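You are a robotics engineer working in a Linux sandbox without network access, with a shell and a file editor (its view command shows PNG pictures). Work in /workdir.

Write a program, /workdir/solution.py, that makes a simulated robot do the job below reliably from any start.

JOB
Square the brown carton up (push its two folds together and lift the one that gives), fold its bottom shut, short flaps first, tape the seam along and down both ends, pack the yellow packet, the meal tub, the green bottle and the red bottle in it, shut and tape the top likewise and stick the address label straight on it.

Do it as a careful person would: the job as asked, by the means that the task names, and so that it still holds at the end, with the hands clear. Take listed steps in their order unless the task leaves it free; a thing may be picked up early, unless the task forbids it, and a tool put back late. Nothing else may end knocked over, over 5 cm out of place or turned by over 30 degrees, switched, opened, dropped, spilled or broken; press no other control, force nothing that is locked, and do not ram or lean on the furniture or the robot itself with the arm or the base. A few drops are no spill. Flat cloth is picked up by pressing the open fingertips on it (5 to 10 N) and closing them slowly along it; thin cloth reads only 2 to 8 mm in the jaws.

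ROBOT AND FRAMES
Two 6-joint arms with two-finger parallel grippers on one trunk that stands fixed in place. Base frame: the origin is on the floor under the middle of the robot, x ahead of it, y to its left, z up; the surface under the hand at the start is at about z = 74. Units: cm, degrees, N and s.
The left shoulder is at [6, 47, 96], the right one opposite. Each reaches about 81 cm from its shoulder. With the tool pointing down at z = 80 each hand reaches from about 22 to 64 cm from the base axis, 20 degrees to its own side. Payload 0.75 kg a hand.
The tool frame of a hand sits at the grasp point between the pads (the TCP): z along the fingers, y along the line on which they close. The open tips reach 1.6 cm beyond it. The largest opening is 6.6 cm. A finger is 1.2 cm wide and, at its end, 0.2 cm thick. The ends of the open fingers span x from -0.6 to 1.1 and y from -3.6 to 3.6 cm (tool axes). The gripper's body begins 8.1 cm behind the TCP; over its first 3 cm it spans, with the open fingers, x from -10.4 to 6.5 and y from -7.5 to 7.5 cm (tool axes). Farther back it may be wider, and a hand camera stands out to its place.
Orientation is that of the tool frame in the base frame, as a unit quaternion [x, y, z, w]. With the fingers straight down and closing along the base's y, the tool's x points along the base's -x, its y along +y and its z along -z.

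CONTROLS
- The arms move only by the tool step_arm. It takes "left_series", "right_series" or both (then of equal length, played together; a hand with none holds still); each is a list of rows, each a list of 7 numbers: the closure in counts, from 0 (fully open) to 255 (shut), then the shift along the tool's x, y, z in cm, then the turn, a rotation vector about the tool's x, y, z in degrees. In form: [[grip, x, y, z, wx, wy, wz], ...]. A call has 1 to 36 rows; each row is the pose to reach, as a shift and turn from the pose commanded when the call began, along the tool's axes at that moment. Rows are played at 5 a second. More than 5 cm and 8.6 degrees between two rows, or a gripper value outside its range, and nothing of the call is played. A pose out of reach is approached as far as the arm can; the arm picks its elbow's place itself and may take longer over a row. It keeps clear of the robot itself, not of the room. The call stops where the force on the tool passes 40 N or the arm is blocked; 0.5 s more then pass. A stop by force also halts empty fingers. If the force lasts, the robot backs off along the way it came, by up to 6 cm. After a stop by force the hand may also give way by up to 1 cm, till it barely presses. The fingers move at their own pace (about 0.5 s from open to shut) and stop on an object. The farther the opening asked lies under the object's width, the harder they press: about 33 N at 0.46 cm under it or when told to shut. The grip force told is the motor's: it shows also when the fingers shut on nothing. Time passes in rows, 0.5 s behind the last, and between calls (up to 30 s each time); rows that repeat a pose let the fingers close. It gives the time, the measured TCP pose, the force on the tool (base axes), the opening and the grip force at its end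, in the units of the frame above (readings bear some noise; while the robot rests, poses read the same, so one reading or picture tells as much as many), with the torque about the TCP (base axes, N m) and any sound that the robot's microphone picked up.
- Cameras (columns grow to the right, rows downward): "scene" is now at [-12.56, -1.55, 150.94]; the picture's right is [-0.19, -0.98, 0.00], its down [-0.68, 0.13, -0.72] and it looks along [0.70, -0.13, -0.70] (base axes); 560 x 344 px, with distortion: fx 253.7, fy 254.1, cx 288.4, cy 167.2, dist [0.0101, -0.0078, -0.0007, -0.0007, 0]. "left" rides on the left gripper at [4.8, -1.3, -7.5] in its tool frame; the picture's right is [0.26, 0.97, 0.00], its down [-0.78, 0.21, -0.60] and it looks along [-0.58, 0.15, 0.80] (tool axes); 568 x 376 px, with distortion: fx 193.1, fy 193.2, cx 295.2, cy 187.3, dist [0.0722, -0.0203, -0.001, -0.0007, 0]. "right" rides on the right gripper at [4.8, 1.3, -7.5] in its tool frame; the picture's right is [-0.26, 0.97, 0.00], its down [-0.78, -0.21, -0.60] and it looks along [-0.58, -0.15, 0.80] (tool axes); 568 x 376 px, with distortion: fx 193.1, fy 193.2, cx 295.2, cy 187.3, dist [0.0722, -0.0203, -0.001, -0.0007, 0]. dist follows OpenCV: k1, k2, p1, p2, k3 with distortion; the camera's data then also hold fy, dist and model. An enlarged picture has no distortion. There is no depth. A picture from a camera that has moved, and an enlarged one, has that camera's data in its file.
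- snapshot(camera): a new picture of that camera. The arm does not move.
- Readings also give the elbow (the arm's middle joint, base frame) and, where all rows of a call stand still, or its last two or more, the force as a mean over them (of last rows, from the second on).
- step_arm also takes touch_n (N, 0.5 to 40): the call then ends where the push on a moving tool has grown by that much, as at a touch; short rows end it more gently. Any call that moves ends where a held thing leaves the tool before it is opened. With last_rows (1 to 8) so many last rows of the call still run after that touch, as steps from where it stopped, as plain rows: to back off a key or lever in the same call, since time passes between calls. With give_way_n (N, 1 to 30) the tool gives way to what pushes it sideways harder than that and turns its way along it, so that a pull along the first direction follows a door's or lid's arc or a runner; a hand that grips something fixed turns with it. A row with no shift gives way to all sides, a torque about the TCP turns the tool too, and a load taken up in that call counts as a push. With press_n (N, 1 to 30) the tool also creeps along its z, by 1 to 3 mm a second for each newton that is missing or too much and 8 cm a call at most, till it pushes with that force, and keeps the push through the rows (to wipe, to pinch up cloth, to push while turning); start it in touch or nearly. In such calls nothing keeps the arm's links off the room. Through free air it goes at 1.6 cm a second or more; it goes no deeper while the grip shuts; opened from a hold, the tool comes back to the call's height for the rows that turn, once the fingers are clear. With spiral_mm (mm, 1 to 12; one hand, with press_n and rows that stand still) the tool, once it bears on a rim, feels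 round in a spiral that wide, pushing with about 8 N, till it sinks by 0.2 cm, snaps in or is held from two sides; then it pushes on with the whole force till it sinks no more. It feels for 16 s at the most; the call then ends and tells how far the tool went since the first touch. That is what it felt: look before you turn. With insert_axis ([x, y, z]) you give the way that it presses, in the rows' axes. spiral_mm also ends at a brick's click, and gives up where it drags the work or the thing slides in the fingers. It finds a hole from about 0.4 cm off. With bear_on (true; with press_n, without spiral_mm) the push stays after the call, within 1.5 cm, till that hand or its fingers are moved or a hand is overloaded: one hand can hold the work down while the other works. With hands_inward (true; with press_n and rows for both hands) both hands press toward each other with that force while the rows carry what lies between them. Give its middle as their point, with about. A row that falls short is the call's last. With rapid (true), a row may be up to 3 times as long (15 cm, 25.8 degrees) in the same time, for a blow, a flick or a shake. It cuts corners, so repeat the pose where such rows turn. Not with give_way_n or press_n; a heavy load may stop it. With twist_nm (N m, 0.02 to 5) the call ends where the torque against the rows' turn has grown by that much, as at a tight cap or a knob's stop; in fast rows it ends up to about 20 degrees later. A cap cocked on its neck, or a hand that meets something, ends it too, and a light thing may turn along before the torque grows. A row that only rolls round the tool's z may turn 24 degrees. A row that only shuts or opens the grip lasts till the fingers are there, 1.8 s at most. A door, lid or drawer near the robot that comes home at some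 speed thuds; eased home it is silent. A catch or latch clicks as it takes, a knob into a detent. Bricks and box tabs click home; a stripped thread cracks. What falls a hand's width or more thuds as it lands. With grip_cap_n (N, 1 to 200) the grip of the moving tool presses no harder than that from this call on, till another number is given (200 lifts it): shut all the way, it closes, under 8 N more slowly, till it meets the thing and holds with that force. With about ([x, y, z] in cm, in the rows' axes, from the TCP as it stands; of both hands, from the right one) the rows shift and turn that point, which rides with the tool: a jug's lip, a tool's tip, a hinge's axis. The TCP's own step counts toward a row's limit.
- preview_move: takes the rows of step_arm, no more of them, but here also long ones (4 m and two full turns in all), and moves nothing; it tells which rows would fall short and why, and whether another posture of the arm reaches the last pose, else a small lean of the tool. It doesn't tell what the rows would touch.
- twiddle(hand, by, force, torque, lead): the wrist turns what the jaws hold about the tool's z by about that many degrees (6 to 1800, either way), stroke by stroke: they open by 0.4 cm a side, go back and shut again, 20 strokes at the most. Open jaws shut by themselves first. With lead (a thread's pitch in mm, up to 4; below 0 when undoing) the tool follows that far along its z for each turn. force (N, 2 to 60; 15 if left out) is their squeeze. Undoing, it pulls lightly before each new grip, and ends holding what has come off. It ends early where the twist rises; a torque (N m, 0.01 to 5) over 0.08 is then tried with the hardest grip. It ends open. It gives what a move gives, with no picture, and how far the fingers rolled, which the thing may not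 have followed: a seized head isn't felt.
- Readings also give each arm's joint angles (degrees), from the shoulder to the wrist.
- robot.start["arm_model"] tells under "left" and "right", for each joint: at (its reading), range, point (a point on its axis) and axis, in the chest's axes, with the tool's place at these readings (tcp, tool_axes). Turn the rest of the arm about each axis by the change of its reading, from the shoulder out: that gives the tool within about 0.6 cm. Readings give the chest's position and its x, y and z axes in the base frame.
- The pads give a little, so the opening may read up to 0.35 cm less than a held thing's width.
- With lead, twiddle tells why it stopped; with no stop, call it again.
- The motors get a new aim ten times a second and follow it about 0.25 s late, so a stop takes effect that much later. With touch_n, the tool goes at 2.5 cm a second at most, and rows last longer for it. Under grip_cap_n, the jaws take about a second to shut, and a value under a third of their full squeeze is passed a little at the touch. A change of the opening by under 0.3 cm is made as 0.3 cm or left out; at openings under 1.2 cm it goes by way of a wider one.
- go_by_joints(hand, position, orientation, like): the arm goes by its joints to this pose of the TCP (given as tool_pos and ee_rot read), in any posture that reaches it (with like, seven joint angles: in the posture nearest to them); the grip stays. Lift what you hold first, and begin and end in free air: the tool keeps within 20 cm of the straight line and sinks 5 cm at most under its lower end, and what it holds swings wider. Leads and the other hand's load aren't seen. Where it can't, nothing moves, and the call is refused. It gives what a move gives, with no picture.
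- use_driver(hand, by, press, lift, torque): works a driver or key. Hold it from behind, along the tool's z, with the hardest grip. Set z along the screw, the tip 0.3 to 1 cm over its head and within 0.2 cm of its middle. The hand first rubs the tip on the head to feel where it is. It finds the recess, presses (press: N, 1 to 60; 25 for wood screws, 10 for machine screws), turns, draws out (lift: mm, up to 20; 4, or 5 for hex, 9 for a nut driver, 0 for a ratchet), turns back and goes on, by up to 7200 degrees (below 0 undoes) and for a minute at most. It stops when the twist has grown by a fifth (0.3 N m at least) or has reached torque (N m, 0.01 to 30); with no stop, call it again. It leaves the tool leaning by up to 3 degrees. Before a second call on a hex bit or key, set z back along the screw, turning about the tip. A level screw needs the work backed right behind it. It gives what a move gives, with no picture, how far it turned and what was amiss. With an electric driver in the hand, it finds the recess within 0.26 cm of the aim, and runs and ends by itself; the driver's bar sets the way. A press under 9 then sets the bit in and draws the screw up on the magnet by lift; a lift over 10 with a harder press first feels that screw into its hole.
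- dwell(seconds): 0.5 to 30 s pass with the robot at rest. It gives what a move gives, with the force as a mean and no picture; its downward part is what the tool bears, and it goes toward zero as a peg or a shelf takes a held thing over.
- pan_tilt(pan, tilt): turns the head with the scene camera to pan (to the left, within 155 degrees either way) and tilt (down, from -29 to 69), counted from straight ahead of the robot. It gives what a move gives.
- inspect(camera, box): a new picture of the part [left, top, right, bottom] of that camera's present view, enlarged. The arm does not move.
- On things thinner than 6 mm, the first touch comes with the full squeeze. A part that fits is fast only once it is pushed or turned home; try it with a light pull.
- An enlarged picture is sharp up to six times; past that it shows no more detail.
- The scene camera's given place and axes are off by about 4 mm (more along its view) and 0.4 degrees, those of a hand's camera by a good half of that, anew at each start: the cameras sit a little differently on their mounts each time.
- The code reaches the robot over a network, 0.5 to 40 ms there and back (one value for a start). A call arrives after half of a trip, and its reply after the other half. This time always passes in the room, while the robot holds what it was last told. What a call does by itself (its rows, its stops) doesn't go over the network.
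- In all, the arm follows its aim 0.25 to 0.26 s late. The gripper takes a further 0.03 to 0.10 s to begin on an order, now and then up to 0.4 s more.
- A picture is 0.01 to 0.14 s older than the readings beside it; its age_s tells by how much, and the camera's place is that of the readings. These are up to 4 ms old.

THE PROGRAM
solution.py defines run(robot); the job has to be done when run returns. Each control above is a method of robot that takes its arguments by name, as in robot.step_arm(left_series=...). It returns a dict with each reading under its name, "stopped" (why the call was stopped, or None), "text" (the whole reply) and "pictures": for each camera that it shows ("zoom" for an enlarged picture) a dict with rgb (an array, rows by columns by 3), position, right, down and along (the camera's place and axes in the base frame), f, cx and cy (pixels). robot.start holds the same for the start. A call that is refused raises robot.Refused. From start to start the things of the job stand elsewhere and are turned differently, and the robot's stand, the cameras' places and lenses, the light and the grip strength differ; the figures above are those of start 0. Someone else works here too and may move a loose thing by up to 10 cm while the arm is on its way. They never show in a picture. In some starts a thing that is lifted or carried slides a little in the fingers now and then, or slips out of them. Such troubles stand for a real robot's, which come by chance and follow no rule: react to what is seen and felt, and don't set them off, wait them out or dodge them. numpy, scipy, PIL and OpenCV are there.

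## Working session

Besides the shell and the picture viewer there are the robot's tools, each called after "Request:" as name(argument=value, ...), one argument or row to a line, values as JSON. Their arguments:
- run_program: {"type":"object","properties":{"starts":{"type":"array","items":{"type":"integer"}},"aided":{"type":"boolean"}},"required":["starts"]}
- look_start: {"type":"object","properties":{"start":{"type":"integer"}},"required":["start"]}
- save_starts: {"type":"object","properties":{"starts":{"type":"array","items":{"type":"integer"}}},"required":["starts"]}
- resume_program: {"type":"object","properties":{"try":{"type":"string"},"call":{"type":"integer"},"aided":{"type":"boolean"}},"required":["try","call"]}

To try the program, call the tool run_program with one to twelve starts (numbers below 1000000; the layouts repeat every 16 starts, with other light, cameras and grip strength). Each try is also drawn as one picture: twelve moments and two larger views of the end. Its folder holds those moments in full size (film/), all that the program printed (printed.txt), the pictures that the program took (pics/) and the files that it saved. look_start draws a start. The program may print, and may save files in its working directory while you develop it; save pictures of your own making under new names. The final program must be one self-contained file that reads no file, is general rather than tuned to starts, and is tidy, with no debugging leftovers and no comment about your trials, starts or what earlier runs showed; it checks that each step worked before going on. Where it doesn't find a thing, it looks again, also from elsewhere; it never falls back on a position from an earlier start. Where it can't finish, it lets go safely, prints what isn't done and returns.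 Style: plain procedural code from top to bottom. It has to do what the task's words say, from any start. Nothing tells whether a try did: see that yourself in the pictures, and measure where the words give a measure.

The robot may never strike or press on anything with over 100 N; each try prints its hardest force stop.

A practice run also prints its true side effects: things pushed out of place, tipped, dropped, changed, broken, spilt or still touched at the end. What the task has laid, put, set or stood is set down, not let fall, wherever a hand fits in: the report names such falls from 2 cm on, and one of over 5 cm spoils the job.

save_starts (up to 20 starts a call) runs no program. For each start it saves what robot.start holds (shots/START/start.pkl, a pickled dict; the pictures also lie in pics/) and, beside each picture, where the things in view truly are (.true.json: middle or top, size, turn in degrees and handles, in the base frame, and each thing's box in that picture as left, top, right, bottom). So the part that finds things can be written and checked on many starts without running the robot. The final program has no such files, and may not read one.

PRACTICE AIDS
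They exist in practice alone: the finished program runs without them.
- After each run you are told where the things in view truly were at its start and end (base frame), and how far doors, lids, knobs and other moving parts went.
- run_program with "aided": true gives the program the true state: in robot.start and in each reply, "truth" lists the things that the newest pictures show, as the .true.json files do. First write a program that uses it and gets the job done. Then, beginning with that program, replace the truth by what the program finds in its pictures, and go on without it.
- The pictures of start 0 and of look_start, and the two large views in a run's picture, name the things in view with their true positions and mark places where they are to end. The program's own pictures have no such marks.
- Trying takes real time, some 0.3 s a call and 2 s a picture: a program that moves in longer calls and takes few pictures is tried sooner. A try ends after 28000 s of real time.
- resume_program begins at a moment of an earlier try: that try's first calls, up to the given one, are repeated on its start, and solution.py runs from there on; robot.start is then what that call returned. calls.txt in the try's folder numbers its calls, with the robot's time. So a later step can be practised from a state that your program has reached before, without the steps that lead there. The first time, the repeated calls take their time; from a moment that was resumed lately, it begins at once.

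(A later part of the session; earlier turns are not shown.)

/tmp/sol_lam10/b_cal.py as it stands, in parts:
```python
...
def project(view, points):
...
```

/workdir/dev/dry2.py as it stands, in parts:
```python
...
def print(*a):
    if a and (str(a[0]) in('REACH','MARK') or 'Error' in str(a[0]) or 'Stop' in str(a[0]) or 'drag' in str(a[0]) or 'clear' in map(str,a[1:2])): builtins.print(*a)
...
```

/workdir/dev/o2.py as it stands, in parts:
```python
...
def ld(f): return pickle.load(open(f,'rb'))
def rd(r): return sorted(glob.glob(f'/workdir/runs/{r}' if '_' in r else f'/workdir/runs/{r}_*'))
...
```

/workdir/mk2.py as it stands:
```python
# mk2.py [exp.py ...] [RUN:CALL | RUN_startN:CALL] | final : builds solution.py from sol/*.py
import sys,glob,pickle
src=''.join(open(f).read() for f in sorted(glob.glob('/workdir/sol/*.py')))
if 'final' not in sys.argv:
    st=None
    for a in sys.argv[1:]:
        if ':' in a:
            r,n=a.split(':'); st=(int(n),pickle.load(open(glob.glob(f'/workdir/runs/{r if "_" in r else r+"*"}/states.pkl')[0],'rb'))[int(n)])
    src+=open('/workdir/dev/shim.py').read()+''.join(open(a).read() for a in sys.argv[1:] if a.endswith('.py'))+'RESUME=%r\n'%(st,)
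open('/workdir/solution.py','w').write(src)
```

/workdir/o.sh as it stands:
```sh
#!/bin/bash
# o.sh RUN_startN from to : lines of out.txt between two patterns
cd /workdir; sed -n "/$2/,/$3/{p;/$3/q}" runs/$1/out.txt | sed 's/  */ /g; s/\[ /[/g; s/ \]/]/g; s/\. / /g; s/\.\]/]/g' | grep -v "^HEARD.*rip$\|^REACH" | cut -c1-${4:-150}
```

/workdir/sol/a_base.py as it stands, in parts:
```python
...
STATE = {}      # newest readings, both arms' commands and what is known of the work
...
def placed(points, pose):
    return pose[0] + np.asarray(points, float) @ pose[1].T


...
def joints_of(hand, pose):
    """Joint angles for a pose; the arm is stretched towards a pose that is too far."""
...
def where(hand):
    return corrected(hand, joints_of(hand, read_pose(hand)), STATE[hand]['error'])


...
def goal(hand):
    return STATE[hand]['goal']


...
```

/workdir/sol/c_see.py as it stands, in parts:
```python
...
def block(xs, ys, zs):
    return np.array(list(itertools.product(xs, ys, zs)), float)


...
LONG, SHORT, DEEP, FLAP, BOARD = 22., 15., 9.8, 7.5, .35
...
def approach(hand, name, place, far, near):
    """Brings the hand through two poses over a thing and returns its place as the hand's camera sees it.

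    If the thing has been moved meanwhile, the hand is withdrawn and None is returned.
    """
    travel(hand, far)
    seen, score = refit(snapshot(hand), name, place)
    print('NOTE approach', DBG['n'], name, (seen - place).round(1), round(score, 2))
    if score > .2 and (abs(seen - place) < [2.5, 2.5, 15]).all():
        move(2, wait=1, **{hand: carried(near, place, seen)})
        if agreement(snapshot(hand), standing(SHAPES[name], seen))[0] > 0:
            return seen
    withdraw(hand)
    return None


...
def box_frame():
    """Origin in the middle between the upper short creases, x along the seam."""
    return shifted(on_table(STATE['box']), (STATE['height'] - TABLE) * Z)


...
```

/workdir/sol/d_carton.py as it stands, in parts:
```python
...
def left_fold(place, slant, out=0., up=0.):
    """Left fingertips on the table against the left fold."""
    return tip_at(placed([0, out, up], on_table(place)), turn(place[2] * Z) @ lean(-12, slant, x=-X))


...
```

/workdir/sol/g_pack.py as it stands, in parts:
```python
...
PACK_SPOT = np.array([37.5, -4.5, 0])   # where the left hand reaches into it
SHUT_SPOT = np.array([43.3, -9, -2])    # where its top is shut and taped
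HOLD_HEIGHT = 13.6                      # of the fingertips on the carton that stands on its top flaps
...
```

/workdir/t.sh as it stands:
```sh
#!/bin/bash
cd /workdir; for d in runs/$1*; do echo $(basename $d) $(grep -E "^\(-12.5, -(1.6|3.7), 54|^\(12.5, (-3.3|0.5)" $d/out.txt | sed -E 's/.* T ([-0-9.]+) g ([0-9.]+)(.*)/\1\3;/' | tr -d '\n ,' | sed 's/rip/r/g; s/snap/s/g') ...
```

```bash
cd /workdir && sed -i 's/\[43.3, -9, -2\]/[43.3, -8, -2]/' sol/g_pack.py && python3 mk2.py && python3 dev/dry2.py 2>&1 | grep -v MARK | tail -12
```

```text
CLEAR 41 ['erect_carton:871', 'square_up:822', 'overbend_walls:798', 'roll:787', 'send_rows:223'] hands 99 table -0.6
REACH left 328 steer:324 [-76.  70.  33.  59. 100. -53.] 59.5
REACH left 329 steer:324 [-76.  70.  33.  59. 100. -53.] 59.5
REACH left 330 steer:324 [-76.  70.  33.  59. 100. -53.] 59.5
REACH left 331 steer:324 [-76.  70.  33.  59. 100. -53.] 59.5
REACH left 332 steer:324 [-76.  70.  33.  59. 100. -53.] 59.5
REACH left 333 steer:324 [-76.  70.  33.  59. 100. -53.] 59.5
REACH left 334 steer:324 [-76.  70.  33.  59. 100. -53.] 59.5
REACH left 335 steer:324 [-76.  70.  33.  59. 100. -53.] 59.5
REACH left 336 steer:324 [-76.  70.  33.  59. 100. -53.] 59.5
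REACH left 337 steer:324 [-76.  70.  33.  59. 100. -53.] 59.5
CLEAR 373 ['seal:1260', 'tape_top:1200', 'send_rows:223'] hands 1.8 table 9.7
```

Request:
run_program(
  starts=[12,33,34,36,37,38,39,40,43,47],
  aided=true,
)

```text
start 12: the program ran to its end; ended at 982 s after 544 calls; force stops 0; side effects: none; picture: runs/086_start12/film.png
truly, at the start (base frame, cm): brown carton middle [45.0, -4.0, 74.2], turned -90.0 degrees; yellow packet middle [41.3, 27.4, 75.7], turned -143.0 degrees; brown carton inside top [40.3, -4.0, 81.8], turned -90.0 degrees; meal tub middle [46.5, 11.5, 76.2], turned 140.0 degrees; green bottle middle [33.4, 18.3, 78.2], turned -108.0 degrees; red bottle middle [32.8, 25.7, 78.2], turned -63.0 degrees; address label middle [56.0, 17.0, 81.5], turned -90.0 degrees; brown carton left bottom flap middle [36.3, -0.5, 74.8], turned to 0.0 degrees (shut 90.0, open 0.0); brown carton front bottom flap middle [35.9, -4.0, 74.2], turned to 0.0 degrees (shut 90.0, open 0.0); brown carton left wall middle [45.0, -0.5, 74.8], turned to 2.0 degrees (shut 90.0, open 0.0); brown carton back bottom flap middle [35.9, -19.0, 75.1], turned to 0.0 degrees (shut 90.0, open 0.0); brown carton back wall middle [45.0, -19.0, 75.1], turned to 178.0 degrees (shut 90.0, open 0.0); brown carton left top flap middle [53.7, -0.5, 74.8], turned to 0.0 degrees (shut 90.0, open 0.0); brown carton front top flap middle [54.1, -4.0, 74.2], turned to 0.0 degrees (shut 90.0, open 0.0); brown carton back top flap middle [54.1, -19.0, 75.1], turned to 0.0 degrees (shut 90.0, open 0.0); label feeder middle [58.6, 17.0, 77.7], turned -90.0 degrees
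truly, at the end (base frame, cm): brown carton middle [42.6, -0.1, 79.5], turned -3.0 degrees; address label middle [42.7, -4.2, 85.0], turned -93.0 degrees; red tape gun middle [46.1, -42.5, 76.9], turned 9.0 degrees
truly, parts that move: brown carton left bottom flap turns from 90 (shut) to 0 (open) degrees: 0 at the start, 0 to 90 on the way, 89.7 at the end; brown carton front bottom flap turns from 90 (shut) to 0 (open) degrees: 0 at the start, 0 to 90.3 on the way, 90 at the end; brown carton left wall turns from 90 (shut) to 0 (open) degrees: 2 at the start, 2 to 135 on the way, 89 at the end; brown carton back bottom flap turns from 90 (shut) to 0 (open) degrees: 0 at the start, -0.4 to 90.3 on the way, 90 at the end; brown carton back wall turns from 90 (shut) to 0 (open) degrees: 178 at the start, 45 to 178 on the way, 91 at the end; brown carton left top flap turns from 90 (shut) to 0 (open) degrees: 0 at the start, 0 to 98.5 on the way, 89.9 at the end; brown carton front top flap turns from 90 (shut) to 0 (open) degrees: 0 at the start, -1.7 to 90.3 on the way, 90.2 at the end; brown carton back top flap turns from 90 (shut) to 0 (open) degrees: 0 at the start, -39.6 to 90.3 on the way, 90 at the end

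start 33: the program ran to its end; ended at 1078 s after 599 calls; force stops 0; side effects: none; picture: runs/086_start33/film.png
truly, at the start (base frame, cm): brown carton middle [47.8, -8.0, 74.2], turned -87.0 degrees; yellow packet middle [52.6, 28.3, 75.7], turned -81.0 degrees; brown carton inside top [43.1, -8.2, 81.8], turned -87.0 degrees; meal tub middle [41.1, 14.1, 76.2], turned 123.0 degrees; green bottle middle [49.2, 15.5, 78.2], turned 88.0 degrees; red bottle middle [35.2, 24.2, 78.2], turned 130.0 degrees; address label middle [62.9, 14.4, 81.5], turned -88.0 degrees; brown carton left bottom flap middle [38.9, -4.8, 74.8], turned to 0.0 degrees (shut 90.0, open 0.0); brown carton front bottom flap middle [38.7, -8.4, 74.2], turned to 0.0 degrees (shut 90.0, open 0.0); brown carton left wall middle [47.7, -4.5, 74.8], turned to 2.0 degrees (shut 90.0, open 0.0); brown carton back bottom flap middle [39.4, -23.3, 75.1], turned to 0.0 degrees (shut 90.0, open 0.0); brown carton back wall middle [48.5, -22.9, 75.1], turned to 178.0 degrees (shut 90.0, open 0.0); brown carton left top flap middle [56.4, -4.1, 74.8], turned to 0.0 degrees (shut 90.0, open 0.0); brown carton front top flap middle [56.9, -7.6, 74.2], turned to 0.0 degrees (shut 90.0, open 0.0); brown carton back top flap middle [57.6, -22.5, 75.1], turned to 0.0 degrees (shut 90.0, open 0.0); label feeder middle [65.5, 14.5, 77.7], turned -88.0 degrees
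truly, at the end (base frame, cm): brown carton middle [41.3, -0.6, 79.5], turned 2.0 degrees; address label middle [41.6, -4.7, 85.0], turned -89.0 degrees; red tape gun middle [57.3, -42.8, 76.9], turned 29.0 degrees
truly, parts that move: brown carton left bottom flap turns from 90 (shut) to 0 (open) degrees: 0 at the start, 0 to 90.1 on the way, 89.7 at the end; brown carton front bottom flap turns from 90 (shut) to 0 (open) degrees: 0 at the start, 0 to 90.3 on the way, 90 at the end; brown carton left wall turns from 90 (shut) to 0 (open) degrees: 2 at the start, 2 to 135 on the way, 88.9 at the end; brown carton back bottom flap turns from 90 (shut) to 0 (open) degrees: 0 at the start, 0 to 90.3 on the way, 90 at the end; brown carton back wall turns from 90 (shut) to 0 (open) degrees: 178 at the start, 45 to 178 on the way, 91.1 at the end; brown carton left top flap turns from 90 (shut) to 0 (open) degrees: 0 at the start, 0 to 99.5 on the way, 89.9 at the end; brown carton front top flap turns from 90 (shut) to 0 (open) degrees: 0 at the start, -3.1 to 90.3 on the way, 90.2 at the end; brown carton back top flap turns from 90 (shut) to 0 (open) degrees: 0 at the start, -40.6 to 90.3 on the way, 90 at the end

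start 34: the program ran to its end; ended at 950 s after 516 calls; force stops 0; side effects: none; picture: runs/086_start34/film.png
truly, at the start (base frame, cm): brown carton middle [44.0, -4.8, 74.2], turned -109.0 degrees; yellow packet middle [46.3, 28.6, 75.7], turned 92.0 degrees; brown carton inside top [39.5, -3.3, 81.8], turned -109.0 degrees; meal tub middle [31.9, 29.2, 76.2], turned 69.0 degrees; green bottle middle [36.5, 14.7, 78.2], turned 112.0 degrees; red bottle middle [27.8, 19.0, 78.2], turned -103.0 degrees; address label middle [58.8, 17.8, 81.5], turned -101.0 degrees; brown carton back bottom flap middle [30.4, -16.0, 75.1], turned to 0.0 degrees (shut 90.0, open 0.0); brown carton front bottom flap middle [35.3, -1.8, 74.2], turned to 0.0 degrees (shut 90.0, open 0.0); brown carton left bottom flap middle [36.8, 1.4, 74.8], turned to 0.0 degrees (shut 90.0, open 0.0); brown carton back wall middle [39.1, -19.0, 75.1], turned to 178.0 degrees (shut 90.0, open 0.0); brown carton left wall middle [45.1, -1.5, 74.8], turned to 2.0 degrees (shut 90.0, open 0.0); brown carton back top flap middle [47.7, -22.0, 75.1], turned to 0.0 degrees (shut 90.0, open 0.0); brown carton front top flap middle [52.6, -7.8, 74.2], turned to 0.0 degrees (shut 90.0, open 0.0); brown carton left top flap middle [53.4, -4.3, 74.8], turned to 0.0 degrees (shut 90.0, open 0.0); label feeder middle [61.4, 17.3, 77.7], turned -101.0 degrees
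truly, at the end (base frame, cm): brown carton middle [42.2, 0.5, 79.5], turned -1.0 degrees; address label middle [42.2, -3.8, 85.0], turned -92.0 degrees; red tape gun middle [48.5, -42.7, 76.9], turned 4.0 degrees
truly, parts that move: brown carton back bottom flap turns from 90 (shut) to 0 (open) degrees: 0 at the start, -0.5 to 90.3 on the way, 90 at the end; brown carton front bottom flap turns from 90 (shut) to 0 (open) degrees: 0 at the start, 0 to 90.3 on the way, 90 at the end; brown carton left bottom flap turns from 90 (shut) to 0 (open) degrees: 0 at the start, 0 to 90 on the way, 89.7 at the end; brown carton back wall turns from 90 (shut) to 0 (open) degrees: 178 at the start, 45 to 178 on the way, 91 at the end; brown carton left wall turns from 90 (shut) to 0 (open) degrees: 2 at the start, 2 to 135 on the way, 89 at the end; brown carton back top flap turns from 90 (shut) to 0 (open) degrees: 0 at the start, -40.2 to 90.4 on the way, 90 at the end; brown carton front top flap turns from 90 (shut) to 0 (open) degrees: 0 at the start, -2.8 to 90.3 on the way, 90.2 at the end; brown carton left top flap turns from 90 (shut) to 0 (open) degrees: 0 at the start, -1 to 99.4 on the way, 89.9 at the end

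start 36: the program ran to its end; ended at 938 s after 524 calls; force stops 0; side effects: none; picture: runs/086_start36/film.png
truly, at the start (base frame, cm): brown carton middle [49.9, -6.4, 74.2], turned -84.0 degrees; yellow packet middle [43.1, 27.9, 75.7], turned 136.0 degrees; brown carton inside top [45.2, -6.8, 81.8], turned -84.0 degrees; meal tub middle [57.8, 28.0, 76.2], turned -150.0 degrees; green bottle middle [48.8, 11.0, 78.2], turned -17.0 degrees; red bottle middle [40.7, 14.2, 78.2], turned -170.0 degrees; address label middle [60.4, 15.8, 81.5], turned -93.0 degrees; brown carton left bottom flap middle [40.9, -3.8, 74.8], turned to 0.0 degrees (shut 90.0, open 0.0); brown carton front bottom flap middle [40.8, -7.3, 74.2], turned to 0.0 degrees (shut 90.0, open 0.0); brown carton back bottom flap middle [42.3, -22.2, 75.1], turned to 0.0 degrees (shut 90.0, open 0.0); brown carton left wall middle [49.6, -2.9, 74.8], turned to 2.0 degrees (shut 90.0, open 0.0); label feeder middle [63.0, 15.7, 77.7], turned -93.0 degrees; brown carton back wall middle [51.4, -21.3, 75.1], turned to 178.0 degrees (shut 90.0, open 0.0); brown carton left top flap middle [58.3, -2.0, 74.8], turned to 0.0 degrees (shut 90.0, open 0.0); brown carton front top flap middle [59.0, -5.5, 74.2], turned to 0.0 degrees (shut 90.0, open 0.0)
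truly, at the end (base frame, cm): brown carton middle [43.0, -0.2, 79.5], turned -5.0 degrees; address label middle [42.9, -4.1, 85.0], turned -95.0 degrees; red tape gun middle [51.6, -45.2, 76.9], turned 28.0 degrees
truly, parts that move: brown carton left bottom flap turns from 90 (shut) to 0 (open) degrees: 0 at the start, -0.3 to 90 on the way, 89.7 at the end; brown carton front bottom flap turns from 90 (shut) to 0 (open) degrees: 0 at the start, -1.5 to 90.3 on the way, 90 at the end; brown carton back bottom flap turns from 90 (shut) to 0 (open) degrees: 0 at the start, -1.5 to 90.4 on the way, 90 at the end; brown carton left wall turns from 90 (shut) to 0 (open) degrees: 2 at the start, 2 to 135 on the way, 88.9 at the end; brown carton back wall turns from 90 (shut) to 0 (open) degrees: 178 at the start, 45 to 178 on the way, 91.1 at the end; brown carton left top flap turns from 90 (shut) to 0 (open) degrees: 0 at the start, -0.2 to 98.7 on the way, 89.9 at the end; brown carton front top flap turns from 90 (shut) to 0 (open) degrees: 0 at the start, -0.9 to 90.3 on the way, 90.2 at the end; brown carton right bottom flap turns from 90 (shut) to 0 (open) degrees: -0 at the start, -0 to 93.3 on the way, 89.7 at the end

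start 37: the program ran to its end; ended at 1033 s after 556 calls; force stops 1, the hardest at 40 N; side effects: none; picture: runs/086_start37/film.png
truly, at the start (base frame, cm): brown carton middle [42.6, -6.2, 74.2], turned -77.0 degrees; yellow packet middle [58.0, 30.8, 75.7], turned 32.0 degrees; brown carton inside top [38.0, -7.3, 81.8], turned -77.0 degrees; meal tub middle [48.8, 13.2, 76.2], turned -98.0 degrees; green bottle middle [39.6, 10.8, 78.2], turned 96.0 degrees; red bottle middle [49.8, 25.2, 78.2], turned -92.0 degrees; address label middle [63.4, 17.5, 81.5], turned -102.0 degrees; brown carton left bottom flap middle [33.3, -4.7, 74.8], turned to 0.0 degrees (shut 90.0, open 0.0); brown carton front bottom flap middle [33.7, -8.2, 74.2], turned to 0.0 degrees (shut 90.0, open 0.0); brown carton left wall middle [41.9, -2.8, 74.8], turned to 2.0 degrees (shut 90.0, open 0.0); brown carton back bottom flap middle [37.0, -22.9, 75.1], turned to 0.0 degrees (shut 90.0, open 0.0); brown carton back wall middle [45.9, -20.8, 75.1], turned to 178.0 degrees (shut 90.0, open 0.0); brown carton left top flap middle [50.4, -0.9, 74.8], turned to 0.0 degrees (shut 90.0, open 0.0); brown carton front top flap middle [51.5, -4.2, 74.2], turned to 0.0 degrees (shut 90.0, open 0.0); label feeder middle [65.9, 16.9, 77.7], turned -102.0 degrees; brown carton back top flap middle [54.8, -18.8, 75.1], turned to 0.0 degrees (shut 90.0, open 0.0)
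truly, at the end (base frame, cm): brown carton middle [43.8, -0.7, 79.5], turned -3.0 degrees; address label middle [43.7, -4.8, 85.0], turned -93.0 degrees; red tape gun middle [54.0, -46.0, 76.9], turned -3.0 degrees
truly, parts that move: brown carton left bottom flap turns from 90 (shut) to 0 (open) degrees: 0 at the start, 0 to 90 on the way, 89.7 at the end; brown carton front bottom flap turns from 90 (shut) to 0 (open) degrees: 0 at the start, -1.3 to 90.3 on the way, 90 at the end; brown carton left wall turns from 90 (shut) to 0 (open) degrees: 2 at the start, 2 to 135 on the way, 89.1 at the end; brown carton back bottom flap turns from 90 (shut) to 0 (open) degrees: 0 at the start, -1.5 to 90.3 on the way, 90 at the end; brown carton back wall turns from 90 (shut) to 0 (open) degrees: 178 at the start, 45 to 178 on the way, 90.9 at the end; brown carton left top flap turns from 90 (shut) to 0 (open) degrees: 0 at the start, -0.1 to 96.6 on the way, 89.9 at the end; brown carton front top flap turns from 90 (shut) to 0 (open) degrees: 0 at the start, -0.7 to 90.3 on the way, 90.2 at the end; brown carton back top flap turns from 90 (shut) to 0 (open) degrees: 0 at the start, -39.5 to 90.3 on the way, 90.1 at the end

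start 38: the program ran to its end; ended at 957 s after 525 calls; force stops 0; side effects: none; picture: runs/086_start38/film.png
truly, at the start (base frame, cm): brown carton middle [50.0, -4.0, 74.2], turned -90.0 degrees; yellow packet middle [54.6, 31.7, 75.7], turned -180.0 degrees; brown carton inside top [45.3, -4.0, 81.8], turned -90.0 degrees; meal tub middle [49.8, 24.4, 76.2], turned 177.0 degrees; green bottle middle [33.6, 21.8, 78.2], turned -9.0 degrees; red bottle middle [49.0, 13.8, 78.2], turned 50.0 degrees; address label middle [61.0, 17.0, 81.5], turned -90.0 degrees; brown carton front bottom flap middle [40.9, -4.0, 74.2], turned to 0.0 degrees (shut 90.0, open 0.0); brown carton left bottom flap middle [41.3, -0.5, 74.8], turned to 0.0 degrees (shut 90.0, open 0.0); brown carton back bottom flap middle [40.9, -19.0, 75.1], turned to 0.0 degrees (shut 90.0, open 0.0); brown carton left wall middle [50.0, -0.5, 74.8], turned to 2.0 degrees (shut 90.0, open 0.0); brown carton back wall middle [50.0, -19.0, 75.1], turned to 178.0 degrees (shut 90.0, open 0.0); brown carton left top flap middle [58.7, -0.5, 74.8], turned to 0.0 degrees (shut 90.0, open 0.0); brown carton front top flap middle [59.1, -4.0, 74.2], turned to 0.0 degrees (shut 90.0, open 0.0); brown carton back top flap middle [59.1, -19.0, 75.1], turned to 0.0 degrees (shut 90.0, open 0.0); label feeder middle [63.6, 17.0, 77.7], turned -90.0 degrees
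truly, at the end (base frame, cm): brown carton middle [43.0, -0.4, 79.5], turned -3.0 degrees; address label middle [42.6, -4.5, 85.0], turned -92.0 degrees; red tape gun middle [51.6, -42.3, 76.9], turned 9.0 degrees
truly, parts that move: brown carton front bottom flap turns from 90 (shut) to 0 (open) degrees: 0 at the start, 0 to 90.3 on the way, 90 at the end; brown carton left bottom flap turns from 90 (shut) to 0 (open) degrees: 0 at the start, 0 to 90 on the way, 89.7 at the end; brown carton back bottom flap turns from 90 (shut) to 0 (open) degrees: 0 at the start, -1.1 to 90.3 on the way, 90 at the end; brown carton left wall turns from 90 (shut) to 0 (open) degrees: 2 at the start, 2 to 135 on the way, 89 at the end; brown carton back wall turns from 90 (shut) to 0 (open) degrees: 178 at the start, 45 to 178 on the way, 91 at the end; brown carton left top flap turns from 90 (shut) to 0 (open) degrees: 0 at the start, -0.8 to 99.3 on the way, 89.9 at the end; brown carton front top flap turns from 90 (shut) to 0 (open) degrees: 0 at the start, -2.8 to 90.3 on the way, 90.2 at the end; brown carton back top flap turns from 90 (shut) to 0 (open) degrees: 0 at the start, -40.2 to 90.3 on the way, 90 at the end

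start 39: the program ran to its end; ended at 953 s after 514 calls; force stops 0; side effects: none; picture: runs/086_start39/film.png
truly, at the start (base frame, cm): yellow packet middle [56.8, 30.1, 75.7], turned 31.0 degrees; brown carton inside top [45.3, -4.0, 81.8], turned -90.0 degrees; meal tub middle [50.5, 15.0, 76.2], turned -90.0 degrees; green bottle middle [39.9, 20.0, 78.2], turned 118.0 degrees; red bottle middle [39.1, 31.3, 78.2], turned -18.0 degrees; address label middle [61.0, 17.0, 81.5], turned -90.0 degrees; brown carton front bottom flap middle [40.9, -4.0, 74.2], turned to 0.0 degrees (shut 90.0, open 0.0); brown carton back bottom flap middle [40.9, -19.0, 75.1], turned to 0.0 degrees (shut 90.0, open 0.0); brown carton left bottom flap middle [41.3, -0.5, 74.8], turned to 0.0 degrees (shut 90.0, open 0.0); brown carton back wall middle [50.0, -19.0, 75.1], turned to 178.0 degrees (shut 90.0, open 0.0); brown carton left wall middle [50.0, -0.5, 74.8], turned to 2.0 degrees (shut 90.0, open 0.0); brown carton front top flap middle [59.1, -4.0, 74.2], turned to 0.0 degrees (shut 90.0, open 0.0); brown carton left top flap middle [58.7, -0.5, 74.8], turned to 0.0 degrees (shut 90.0, open 0.0); brown carton back top flap middle [59.1, -19.0, 75.1], turned to 0.0 degrees (shut 90.0, open 0.0); red tape gun middle [51.4, -42.1, 76.9], turned 10.0 degrees
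truly, at the end (base frame, cm): brown carton middle [43.1, 0.0, 79.5], turned -4.0 degrees; brown carton inside top [42.6, -7.7, 74.8], turned -4.0 degrees; address label middle [42.9, -4.3, 85.0], turned -94.0 degrees; red tape gun middle [51.7, -42.1, 76.9], turned 8.0 degrees
truly, parts that move: brown carton front bottom flap turns from 90 (shut) to 0 (open) degrees: 0 at the start, 0 to 90.3 on the way, 90 at the end; brown carton back bottom flap turns from 90 (shut) to 0 (open) degrees: 0 at the start, 0 to 90.4 on the way, 90 at the end; brown carton left bottom flap turns from 90 (shut) to 0 (open) degrees: 0 at the start, 0 to 90.8 on the way, 89.7 at the end; brown carton back wall turns from 90 (shut) to 0 (open) degrees: 178 at the start, 45 to 178 on the way, 91.1 at the end; brown carton left wall turns from 90 (shut) to 0 (open) degrees: 2 at the start, 2 to 135 on the way, 89 at the end; brown carton front top flap turns from 90 (shut) to 0 (open) degrees: 0 at the start, -0.9 to 90.3 on the way, 90.2 at the end; brown carton left top flap turns from 90 (shut) to 0 (open) degrees: 0 at the start, -0.1 to 97.7 on the way, 89.9 at the end; brown carton back top flap turns from 90 (shut) to 0 (open) degrees: 0 at the start, -40.1 to 90.3 on the way, 90 at the end

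start 40: the program ran to its end; ended at 945 s after 523 calls; force stops 0; side effects: none; picture: runs/086_start40/film.png
truly, at the start (base frame, cm): brown carton middle [49.9, -4.7, 74.2], turned -89.0 degrees; yellow packet middle [50.8, 28.8, 75.7], turned 99.0 degrees; brown carton inside top [45.2, -4.8, 81.8], turned -89.0 degrees; meal tub middle [46.0, 15.4, 76.2], turned -106.0 degrees; green bottle middle [37.8, 11.9, 78.2], turned -68.0 degrees; red bottle middle [43.2, 23.8, 78.2], turned -65.0 degrees; address label middle [60.9, 20.3, 81.5], turned -107.0 degrees; brown carton left bottom flap middle [41.2, -1.3, 74.8], turned to 0.0 degrees (shut 90.0, open 0.0); brown carton front bottom flap middle [40.8, -4.8, 74.2], turned to 0.0 degrees (shut 90.0, open 0.0); brown carton back bottom flap middle [41.0, -19.8, 75.1], turned to 0.0 degrees (shut 90.0, open 0.0); brown carton left wall middle [49.9, -1.2, 74.8], turned to 2.0 degrees (shut 90.0, open 0.0); brown carton back wall middle [50.1, -19.7, 75.1], turned to 178.0 degrees (shut 90.0, open 0.0); label feeder middle [63.4, 19.5, 77.7], turned -107.0 degrees; brown carton left top flap middle [58.6, -1.1, 74.8], turned to 0.0 degrees (shut 90.0, open 0.0); brown carton front top flap middle [59.1, -4.6, 74.2], turned to 0.0 degrees (shut 90.0, open 0.0); brown carton back top flap middle [59.3, -19.6, 75.1], turned to 0.0 degrees (shut 90.0, open 0.0)
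truly, at the end (base frame, cm): brown carton middle [42.4, -0.7, 79.5], turned -5.0 degrees; address label middle [42.1, -4.8, 85.0], turned -95.0 degrees; red tape gun middle [59.1, -42.9, 76.9], turned 1.0 degrees
truly, parts that move: brown carton left bottom flap turns from 90 (shut) to 0 (open) degrees: 0 at the start, 0 to 90.3 on the way, 89.7 at the end; brown carton front bottom flap turns from 90 (shut) to 0 (open) degrees: 0 at the start, 0 to 90.3 on the way, 90 at the end; brown carton back bottom flap turns from 90 (shut) to 0 (open) degrees: 0 at the start, 0 to 90.3 on the way, 90 at the end; brown carton left wall turns from 90 (shut) to 0 (open) degrees: 2 at the start, 2 to 135 on the way, 89.2 at the end; brown carton back wall turns from 90 (shut) to 0 (open) degrees: 178 at the start, 45 to 178 on the way, 90.8 at the end; brown carton left top flap turns from 90 (shut) to 0 (open) degrees: 0 at the start, 0 to 98.3 on the way, 89.9 at the end; brown carton front top flap turns from 90 (shut) to 0 (open) degrees: 0 at the start, -2.4 to 90.3 on the way, 90.2 at the end; brown carton back top flap turns from 90 (shut) to 0 (open) degrees: 0 at the start, -39.8 to 90.3 on the way, 90 at the end

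start 43: the program ran to its end; ended at 951 s after 510 calls; force stops 0; side effects: none; picture: runs/086_start43/film.png
truly, at the start (base frame, cm): brown carton middle [51.1, -4.7, 74.2], turned -90.0 degrees; yellow packet middle [46.5, 26.9, 75.7], turned 21.0 degrees; brown carton inside top [46.4, -4.7, 81.8], turned -90.0 degrees; meal tub middle [58.1, 27.5, 76.2], turned -96.0 degrees; green bottle middle [39.0, 17.2, 78.2], turned -126.0 degrees; red bottle middle [37.7, 28.5, 78.2], turned -130.0 degrees; address label middle [61.0, 17.0, 81.5], turned -90.0 degrees; brown carton front bottom flap middle [42.0, -4.7, 74.2], turned to 0.0 degrees (shut 90.0, open 0.0); brown carton left bottom flap middle [42.4, -1.2, 74.8], turned to 0.0 degrees (shut 90.0, open 0.0); brown carton back bottom flap middle [41.9, -19.7, 75.1], turned to 0.0 degrees (shut 90.0, open 0.0); label feeder middle [63.6, 17.0, 77.7], turned -90.0 degrees; brown carton left wall middle [51.1, -1.2, 74.8], turned to 2.0 degrees (shut 90.0, open 0.0); brown carton back wall middle [51.1, -19.7, 75.1], turned to 178.0 degrees (shut 90.0, open 0.0); brown carton left top flap middle [59.9, -1.2, 74.8], turned to 0.0 degrees (shut 90.0, open 0.0)
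truly, at the end (base frame, cm): brown carton middle [42.7, -0.1, 79.5], turned -3.0 degrees; address label middle [42.9, -4.3, 85.0], turned -93.0 degrees; red tape gun middle [51.4, -42.3, 76.9], turned 9.0 degrees
truly, parts that move: brown carton front bottom flap turns from 90 (shut) to 0 (open) degrees: 0 at the start, 0 to 90.3 on the way, 90 at the end; brown carton left bottom flap turns from 90 (shut) to 0 (open) degrees: 0 at the start, 0 to 90.1 on the way, 89.7 at the end; brown carton back bottom flap turns from 90 (shut) to 0 (open) degrees: 0 at the start, 0 to 90.4 on the way, 90 at the end; brown carton left wall turns from 90 (shut) to 0 (open) degrees: 2 at the start, 2 to 135 on the way, 88.8 at the end; brown carton back wall turns from 90 (shut) to 0 (open) degrees: 178 at the start, 45 to 178 on the way, 91.2 at the end; brown carton left top flap turns from 90 (shut) to 0 (open) degrees: 0 at the start, 0 to 100.1 on the way, 89.9 at the end; brown carton right bottom flap turns from 90 (shut) to 0 (open) degrees: -0 at the start, -0 to 95.9 on the way, 89.7 at the end; brown carton front top flap turns from 90 (shut) to 0 (open) degrees: 0 at the start, -0.5 to 90.3 on the way, 90.2 at the end

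start 47: the program ran to its end; ended at 948 s after 518 calls; force stops 0; side effects: none; picture: runs/086_start47/film.png
truly, at the start (base frame, cm): yellow packet middle [38.3, 28.9, 75.7], turned -51.0 degrees; brown carton inside top [46.1, -6.1, 81.8], turned -84.0 degrees; meal tub middle [46.3, 12.1, 76.2], turned -60.0 degrees; green bottle middle [36.9, 11.6, 78.2], turned -28.0 degrees; red bottle middle [49.8, 22.6, 78.2], turned 156.0 degrees; address label middle [60.2, 23.0, 81.5], turned -87.0 degrees; brown carton front bottom flap middle [41.7, -6.6, 74.2], turned to 0.0 degrees (shut 90.0, open 0.0); brown carton left bottom flap middle [41.8, -3.0, 74.8], turned to 0.0 degrees (shut 90.0, open 0.0); brown carton back bottom flap middle [43.2, -21.5, 75.1], turned to 0.0 degrees (shut 90.0, open 0.0); brown carton left wall middle [50.5, -2.2, 74.8], turned to 2.0 degrees (shut 90.0, open 0.0); brown carton back wall middle [52.3, -20.6, 75.1], turned to 178.0 degrees (shut 90.0, open 0.0); brown carton left top flap middle [59.2, -1.3, 74.8], turned to 0.0 degrees (shut 90.0, open 0.0); brown carton front top flap middle [59.9, -4.7, 74.2], turned to 0.0 degrees (shut 90.0, open 0.0); brown carton back top flap middle [61.4, -19.6, 75.1], turned to 0.0 degrees (shut 90.0, open 0.0)
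truly, at the end (base frame, cm): brown carton middle [43.4, 0.0, 79.5], turned -6.0 degrees; address label middle [43.1, -4.4, 85.0], turned -96.0 degrees; red tape gun middle [56.5, -44.3, 76.9], turned -5.0 degrees
truly, parts that move: brown carton front bottom flap turns from 90 (shut) to 0 (open) degrees: 0 at the start, 0 to 90.3 on the way, 90 at the end; brown carton left bottom flap turns from 90 (shut) to 0 (open) degrees: 0 at the start, 0 to 90.1 on the way, 89.7 at the end; brown carton back bottom flap turns from 90 (shut) to 0 (open) degrees: 0 at the start, -0.4 to 90.4 on the way, 90 at the end; brown carton left wall turns from 90 (shut) to 0 (open) degrees: 2 at the start, 2 to 135 on the way, 88.8 at the end; brown carton back wall turns from 90 (shut) to 0 (open) degrees: 178 at the start, 45 to 178 on the way, 91.2 at the end; brown carton left top flap turns from 90 (shut) to 0 (open) degrees: 0 at the start, -1 to 96.6 on the way, 89.9 at the end; brown carton front top flap turns from 90 (shut) to 0 (open) degrees: 0 at the start, -1 to 90.3 on the way, 90.2 at the end; brown carton back top flap turns from 90 (shut) to 0 (open) degrees: 0 at the start, -40.9 to 90.3 on the way, 90 at the end
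```

```bash
cd /workdir; cat > s2.sh <<'EOF'
#!/bin/bash
# s2.sh RUN : phases that took more calls than usual + anomalies
cd /workdir; python3 - "$@" <<'PY'
import glob,sys,re
usual=[44,17,37,12,20,40,13,39,5,14,17,88,15,20,40,13,39,5,29,22]
for d in sorted(glob.glob('runs/%s_*'%sys.argv[1])):
    t=open(d+'/out.txt').read(); m=re.findall(r'MARK (\S+) (\d+)',t); o=[];p=0
    for k,(a,n) in enumerate(m):
        n=int(n)
        if len(m)!=20 or n-p>usual[k]+3: o.append(f'{a}:{p}-{n}' if len(m)==20 else f'{a[:4]}:{n}')
        p=n
    print(d[9:],t.strip().split('\n')[-2][:30] if 'FAILED' not in t else 'FAILED',*o)
    for l in [l for l in t.split('\n') if re.match('STOP|Error|Stopped|While|SHORT|NOTE drag|.*thud',l)][:4]: print('    ',l[:150])
PY
EOF
chmod +x s2.sh; ./s2.sh 086; ./t.sh 086
```

```text
start12 The carton is packed, taped an packed:257-352 put_gun_back:512-544
start33 The carton is packed, taped an cali:44 slid:60 squa:96 erec:108 crea:127 shut:167 gun:180 tape:217 gun:238 tape:275 seal:280 turn:294 spre:311 pack:421 pack:436 crea:455 shut:495 gun:508 tape:545 seal:550 stic:578 put_:599
start34 The carton is packed, taped an
start36 The carton is packed, taped an
start37 The carton is packed, taped an square:61-138
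     STOP 82 ['erect_carton:871', 'square_up:820', 'open_carton:766', 'send_rows:223'] row 5 (left hand): the force on the tool passed its limit at 40 N (t
start38 The carton is packed, taped an packed:251-346
start39 The carton is packed, taped an
start40 The carton is packed, taped an
start43 The carton is packed, taped an
start47 The carton is packed, taped an
086_start12 -0.78r;-0.74rr;0.78r;0.85;1.03;-0.83r;-0.73rr;0.74r;0.87;1.0; 17 19 9 17 17 7
086_start33 -1.07r;-0.98rr;1.04r;1.15;1.2r;-1.02r;-0.99rr;1.05r;1.11;1.14r;-1.02r;-1.02r;1.06r;1.11;1.21r; 16 19 3 16 19 3 15 20 8
086_start34 -0.87r;-0.85rr;0.82;0.98r;0.98r;-0.87r;-0.81rr;0.86;0.93;1.03r; 16 19 10 15 18 8
086_start36 -0.98r;-0.95rr;1.0r;0.89;1.31;-0.95r;-0.96rr;1.01r;1.21;1.18r; 15 20 9 15 20 8
086_start37 -0.81r;-0.51r;0.87;0.96r;1.12;-0.8r;-0.82rr;0.9;1.04r;1.09rsr; 16 19 10 15 19 6
086_start38 -0.96r;-0.84rr;0.89;1.0r;0.96r;-0.88r;-0.89rr;0.9;0.96r;1.11; 15 20 8 15 20 5
086_start39 -1.0r;-0.94rr;1.1r;1.18;1.18r;-1.06r;-0.93rr;1.07r;1.14;1.1r; 15 20 8 14 18 6
086_start40 -1.28r;-1.23rr;1.19r;1.17;1.19r;-1.04r;-0.79r;1.05r;1.11;1.16r; 15 19 10 14 19 7
086_start43 -1.18r;-1.22rr;1.06r;1.22;1.13r;-1.0r;-0.72rrr;0.96r;1.03;1.07r; 17 20 10 16 18 7
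086_start47 -1.02r;-0.92rr;0.98r;1.02;1.04r;-1.07r;-0.8rr;0.97r;1.01;1.08r; 15 21 10 15 20 6
```

```bash
cd /workdir && grep -h "NOTE tint" runs/08[56]*/out.txt | awk -F'[][]' '{n=split($2,a," "); if(n==3){k++; if(k%2==0) printf "%s,%s,%s  ",a[1],a[2],a[3]}}'; echo; grep "NOTE tint" runs/086_start33/out.txt | cut -c1-30; cat > /tmp/q.py <<'EOF'
exec(open('/workdir/dev/o2.py').read())
ims=[]
for d,k in (('086_start33',0),('086_start33',1),('085_start35',0),('085_start25',1),('086_start38',1),('086_start34',0)):
    d=rd(d)[0]; L=ld(d+'/log.pkl'); S=ld(d+'/states.pkl')
    n=[n for n,name,kw,r,fr in L if name=='snapshot' and any('is_taped' in f for f in fr)][k]
    a,T=pickle.loads(S[n]); STATE.update(a); v=ld(d+f'/v{n:03d}.pk'); im=cv2.imread(d+f'/v{n:03d}.png'); v['rgb']=im[...,::-1]
    for p in project(v,placed(block((LONG/2+BOARD,),(0,-5.5,5.5),(-1.5,-2.5,-3.5)),box_frame())): cv2.circle(im,tuple(int(x) for x in p),1,(255,0,0),-1)
    ims.append(im[40:290,120:520])
cv2.imwrite('/workdir/pics/m.png',np.vstack([np.hstack(ims[:3]),np.hstack(ims[3:])]))
EOF
python3 /tmp/q.py
```

```text
5,9,13  10,8,8  10,10,9  0,0,1  7,7,7  9,9,9  6,7,6  4,5,6  7,8,9  11,11,10  11,10,9  7,9,9  4,9,12  8,6,5  7,11,12  8,8,7  10,10,9  10,8,7  3,6,11  3,7,11  9,8,8  10,10,10  10,8,8  9,10,10  10,8,8  13,12,10  9,8,6  8,10,12  8,7,5  8,11,11  10,7,6  12,12,10  9,8,7  10,12,14  9,7,7  12,11,10  7,6,7  
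NOTE tint 218 [16 16 16 16 16 
NOTE tint 218 [20 19 20]
NOTE tint 220 [ 3  6 11]
NOTE tint 276 [16 16 16 16 16 
NOTE tint 276 [19 19 19]
NOTE tint 278 [ 3  7 11]
NOTE tint 546 [15 15 15 16 16 
NOTE tint 546 [21 20 21]
NOTE tint 548 [9 8 8]
```

View /workdir/pics/m.png

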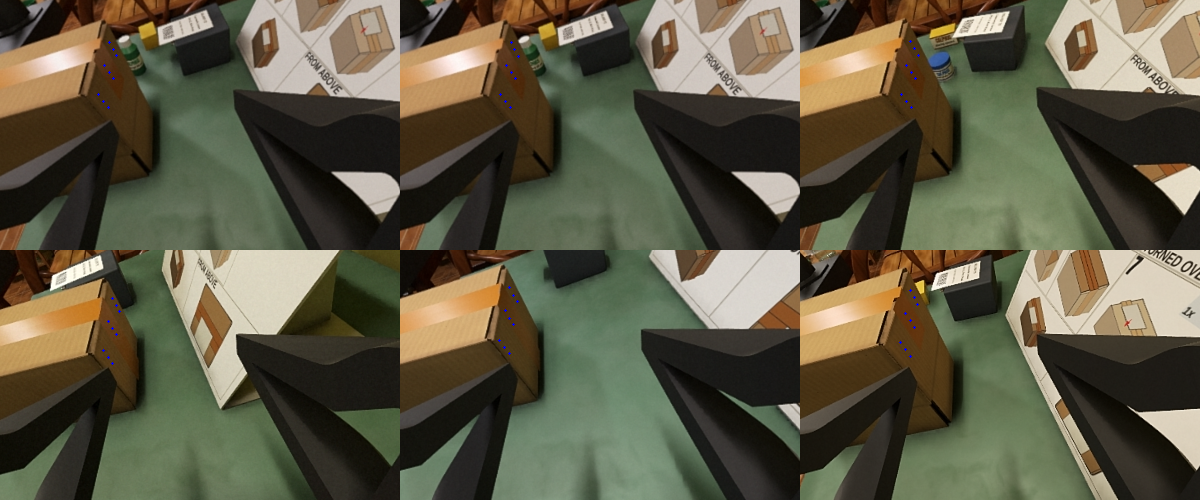

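```bash
cd /workdir && ./o.sh 086_start37 "MARK slide_gun" "MARK square" 190 | grep -v "^roll\|^ *[0-9]* *\(bb\|lw\)"; ./o.sh 086_start12 "MARK stick_label" "END" 150;  grep -m1 "NOTE approach" runs/086_start12/out.txt; for s in 33 12 38; do ./o.sh 086_start$s "MARK spread" "MARK packed" 110 | grep -E "^(NOTE approach|pick|HEARD)" | sed 's/NOTE approach//' | tr '\n' ';' | sed -E 's/pick [0-9]+ l \[[^]]*\]//g; s/F\[[^]]*\] g[0-9.]*//g'; echo; done
```

```text
MARK slide_gun 61 103.7
lying [47.2 -10.4 -8.2 2.2] 71 ton [46.0, -21.4, 74.2] y-98 t0
lying [46.4 -10.9 -5.9 2.4] 79 ton [45.7, -22.0, 74.2] y-96 t0
STOP 82 ['erect_carton:871', 'square_up:820', 'open_carton:766', 'send_rows:223'] row 5 (left hand): the force on the tool passed its limit at 40 N (the readings
lying [47.4 -11 -6.1 31.8] 92 ton [46.8, -21.9, 74.2] y-96 t0
lying [49 3.2 -5.9 40.3] 103 ton [48.4, -7.8, 74.2] y-96 t0
lying [43.6 -9.2 0.7 6] 111 ton [44.2, -20.2, 74.2] y-90 t0
lying [43.9 -10.1 1.3 23.6] 123 ton [44.6, -21.1, 74.2] y-89 t0
lying [43.3 -10.6 2.9 93.3] 138 ton [44.3, -21.6, 74.2] y-87 t0
MARK square 138 309.1
MARK stick_label 512 945.9
NOTE approach 518 tape gun [-0 0.2 0.1] 0.63
 near 0.63 25242
NOTE approach 530 tape gun [0.2 0.2 0.3] 0.64
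 near 0.63 25324
MARK put_gun_back 544 981.2
The carton is packed, taped and labelled.
END 544 real 2088
NOTE approach 48 tape gun [0. 0. 0.] 0.59
 316 yellow packet [-0.1 0.4 0.1] 0.76; 328 yellow packet [0 0.2 -1] 0.78; e[-0.4 0 -0.3] ; 350 meal tub [-0 0.1 0] 0.81; e[0.8 -1 2.6] ; 363 meal tub [-0 0 0] 0.82; e[-0.1 -0.1 0.1] ; 385 green bottle [0 -0.1 0] 0.65; e[0.2 0 0.3] ; 406 red bottle [-0.2 -0.1 0] 0.72; e[0 0 0.1] ;
 262 yellow packet [0.2 0.1 -0.1] 0.78; e[-0.1 -0 -0.1] ; 283 meal tub [-0.1 -0 0] 0.82; 295 meal tub [0.1 -0 0] 0.82; e[0.2 -0.3 0.3] ; 316 green bottle [-0 -0.1 0] 0.78; e[0.2 -0.1 -0] ; 336 red bottle [-0.1 -0.2 0] 0.71; e[0.3 -0 0] ;
 256 yellow packet [0.2 0.2 0] 0.75; e[0.3 -0.1 0.6] ; 279 meal tub [0.2 0.1 0] 0.79; 291 meal tub [0.1 0.1 0] 0.74; e[-0 -0.1 -0.1] ; 311 green bottle [0.4 -0.2 0] 0.67; e[-0.1 0.2 0.1] ; 331 red bottle [0 -0.1 0] 0.76; e[-0 -0.1 0.2] ;
```

```bash
cd /workdir && ./o.sh 086_start37 "MARK slide_gun" "lying .43.6" 190 | grep  "^roll\|REACH\|^ *[0-9]* *\(bb\|lw\)"; cat > /tmp/q.py <<'EOF'
exec(open('/workdir/dev/o2.py').read())
d=rd('086_start37')[0]; L=ld(d+'/log.pkl'); S=ld(d+'/states.pkl')
for n,name,kw,r,fr in L:
    if 80<=n<=99 and name=='step_arm':
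        a,T=pickle.loads(S[n]); STATE.update(a)
        print(n,fr[2][:8],np.round(r['left_joint angles']).astype(int)[[1,3]],'tip',placed([.25,0,1.6],where('left')).round(1),'e',(where('left')[0]-goal('left')[0]).round(1),np.round(r['left_force']).astype(int),T['brown carton']['centre'][:2],T['brown carton left wall']['now'])
print(STATE['left']['error'].round(1))
for x in 42,44,46.5,48:
    print(x,[[int(joints_of('left',left_fold((x,y,w),40))[2]) for w in(-7,0,7)] for y in(-8,-10,-12)])
EOF
python3 /tmp/q.py
```

```text
roll 95 r [45.6 -38.4 89.5] e[0.5 -2.7 0.1] F[-2 -19 2] g3.59
 95 lw=48 ton [48.0, -21.1, 75.8] y-96 t9
roll 96 r [46.5 -33.5 88.7] e[0.9 -3 -0.8] F[-1 -16 12] g5.66
 96 lw=78 ton [48.8, -21.3, 74.2] y-98 t0
roll 100 r [45.3 -34.9 89.6] e[0.1 -0.3 0.1] F[2 1 2] g3.35
 100 lw=39 ton [48.4, -7.8, 74.2] y-96 t0
80 open_car [62 51] tip [46.6 -9.2 76.5] e [ 0.   0.3 -0.5] [ 2 -3  2] [45.7, -22.0] 2.0
81 open_car [65 49] tip [46.7 -9.4 74.1] e [0.2 0.1 0.2] [-10  12   8] [45.7, -22.0] 2.0
82 open_car [67 42] tip [ 46.8 -10.9  75.2] e [ 0.3 -1.5  1.3] [-8 10  2] [46.3, -22.1] 2.7
83 open_car [67 42] tip [ 47.  -11.4  75.6] e [ 0.6 -0.5  1.6] [-9 24  8] [46.6, -22.4] 2.9
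84 open_car [67 42] tip [ 47.1 -11.6  75.7] e [ 0.6 -0.6  1.7] [-1 13  6] [46.6, -22.6] 24.0
85 open_car [67 43] tip [ 46.8 -11.4  75.1] e [ 0.4 -0.4  1.1] [0 9 5] [46.4, -22.5] 42.4
86 open_car [67 43] tip [ 46.6 -11.2  75. ] e [ 0.2 -0.3  1. ] [-12  17   8] [46.3, -22.5] 66.5
87 open_car [67 43] tip [ 46.7 -11.   74.9] e [ 0.3 -0.1  0.9] [-8 11  8] [46.4, -22.5] 87.9
89 open_car [67 44] tip [ 47.  -10.7  74.5] e [0.6 0.2 0.5] [-2  2  4] [46.8, -21.9] 31.2
90 open_car [37 64] tip [46.9 -2.8 93.4] e [-0.3  0.2 -0.6] [ 1 -2 -2] [46.8, -21.9] 31.2
91 open_car [-22 118] tip [ 29.3  53.3 101.3] e [-0.8 -0.1 -0.8] [-1  0 -4] [46.8, -21.9] 31.2
93 overbend [62 53] tip [47.4 -9.2 77.2] e [-0.2 -0.2  0.2] [-7  7  4] [46.8, -21.9] 31.2
94 overbend [67 43] tip [ 48.1 -11.5  76.7] e [ 0.6 -0.5  2.7] [-19  19  11] [46.8, -21.9] 29.3
95 overbend [67 42] tip [ 48.3 -11.9  77.7] e [ 0.8 -0.8  3.6] [-8 16 19] [48.0, -21.1] 48.2
96 overbend [67 42] tip [ 49.9 -10.6  77.5] e [2.4 0.4 3.4] [-5 16 17] [48.8, -21.3] 78.0
97 overbend [37 67] tip [48.1 -1.8 93.6] e [-0.3  0.2 -0.4] [ 0  0 -4] [47.8, -8.3] 47.5
98 overbend [-22 118] tip [ 29.5  53.4 101.2] e [-0.6 -0.  -0.9] [3 1 0] [47.8, -8.2] 47.5
[-1.7  0.7 -0.3  6.8  3.8 -5.1  0.5 -0.3  0.   0.2  0.  -0.1  0.1 -0.3 -0. ]
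42 [[65, 69, 71], [58, 62, 65], [51, 55, 57]]
44 [[60, 63, 66], [52, 56, 59], [43, 48, 51]]
46.5 [[51, 56, 59], [42, 48, 52], [29, 38, 42]]
48 [[45, 51, 55], [34, 42, 46], [19, 28, 35]]
```

```bash
cd /workdir && for d in runs/08[256]*; do echo $(basename $d|cut -c10-) $(grep "^lying" $d/out.txt | sed -E 's/lying \[ *([^]]*)\].*/(\1)/' | tr -s ' '); done
```

```text
22 (44. -10.8 -1.3 2. ) (44.6 -10.3 -2.2 30.5) (44.4 -10.1 -1. 93.5)
25 (43.2 -10.3 1.8 1.5) (44.2 -10.1 1.2 30.5) (44.2 -9.5 3.4 94.5)
28 (43.8 -10.5 -0.3 2.6) (45. -10.4 -1.3 30.9) (44.9 -10. 0.1 92.9)
29 (43.7 -10.3 0.2 1.8) (45. -9.9 -0.8 30.6) (44.9 -9.2 1.5 93.8)
30 (43.8 -11.2 -1.5 1.5) (44.9 -11.1 -2.1 31.2) (44.5 -11.1 -0. 93.9)
11 (43.9 -10.1 -0.6 1.1) (45.3 -9.6 -1.3 29.9) (45.2 -9.6 0.7 94. )
12 (43.9 -11. -0.6 2.5) (44.8 -10.8 -1.9 30.9) (44.5 -11.1 -0.9 93.5)
18 (42.9 -10.5 2.8 1.9) (43.5 -10.2 2.5 29.7) (43.2 -10.2 3.8 93.8)
25 (43.9 -10.1 -0.1 1.4) (44.9 -9.9 -0.2 30.5) (44.8 -9.3 0.9 93.8)
29 (43.8 -10.3 -0. 1.6) (45. -10.1 -0.6 30.5) (45.1 -9.4 1.2 93.2)
32 (42.4 -10.6 2.8 1.8) (43.6 -10.2 1.5 29.6) (43.3 -10.3 3. 93.6)
35 (44.4 -11.1 -2.4 1.9) (45.6 -11. -2.3 28.1) (44.9 -11.3 -1.4 93.4)
42 (43.6 -10.6 -0.8 2. ) (44.7 -10.3 -1.9 30.4) (44.5 -10.4 -0.6 93.7)
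12 (43.9 -10.6 -0.4 2.3) (45.1 -10.4 -1.5 30.5) (45.1 -10.7 0.4 93.2)
33 (43.9 -10.4 -1.5 2.1) (44.6 -10.2 -2.1 30.4) (44.5 -9.7 -1.1 93.4)
34 (43.1 -10.4 2.3 1.2) (44.6 -10.2 0.9 29.9) (44.2 -9.9 2.9 93.6)
36 (44.4 -10.5 -2.2 2.7) (45.8 -10.2 -3.8 30.1) (45.7 -10.4 -2.4 93.6)
37 (47.2 -10.4 -8.2 2.2) (46.4 -10.9 -5.9 2.4) (47.4 -11. -6.1 31.8) (49. 3.2 -5.9 40.3) (43.6 -9.2 0.7 6. ) (43.9 -10.1 1.3 23.6) (43.3 -10.6 2.9 93.3)
38 (43.7 -10.9 -1.4 2. ) (44.6 -10.7 -2.6 30.1) (44.3 -10.4 -1. 93.6)
39 (43.4 -10.7 -0.7 1.7) (44.6 -10.3 -1.9 30.9) (44.6 -9.8 -0.6 93.5)
40 (44.3 -10.8 -2.2 1.8) (45.5 -10.6 -3.3 29.3) (45.2 -11.1 -2.2 93.9)
43 (44.2 -10.8 -2.5 1.8) (45. -10.4 -3.9 30. ) (44.9 -10.1 -2.4 93.1)
47 (43.2 -10.7 -0.5 1. ) (44.8 -10.2 -1.2 28. ) (44.2 -10. -0.4 94.5)
```

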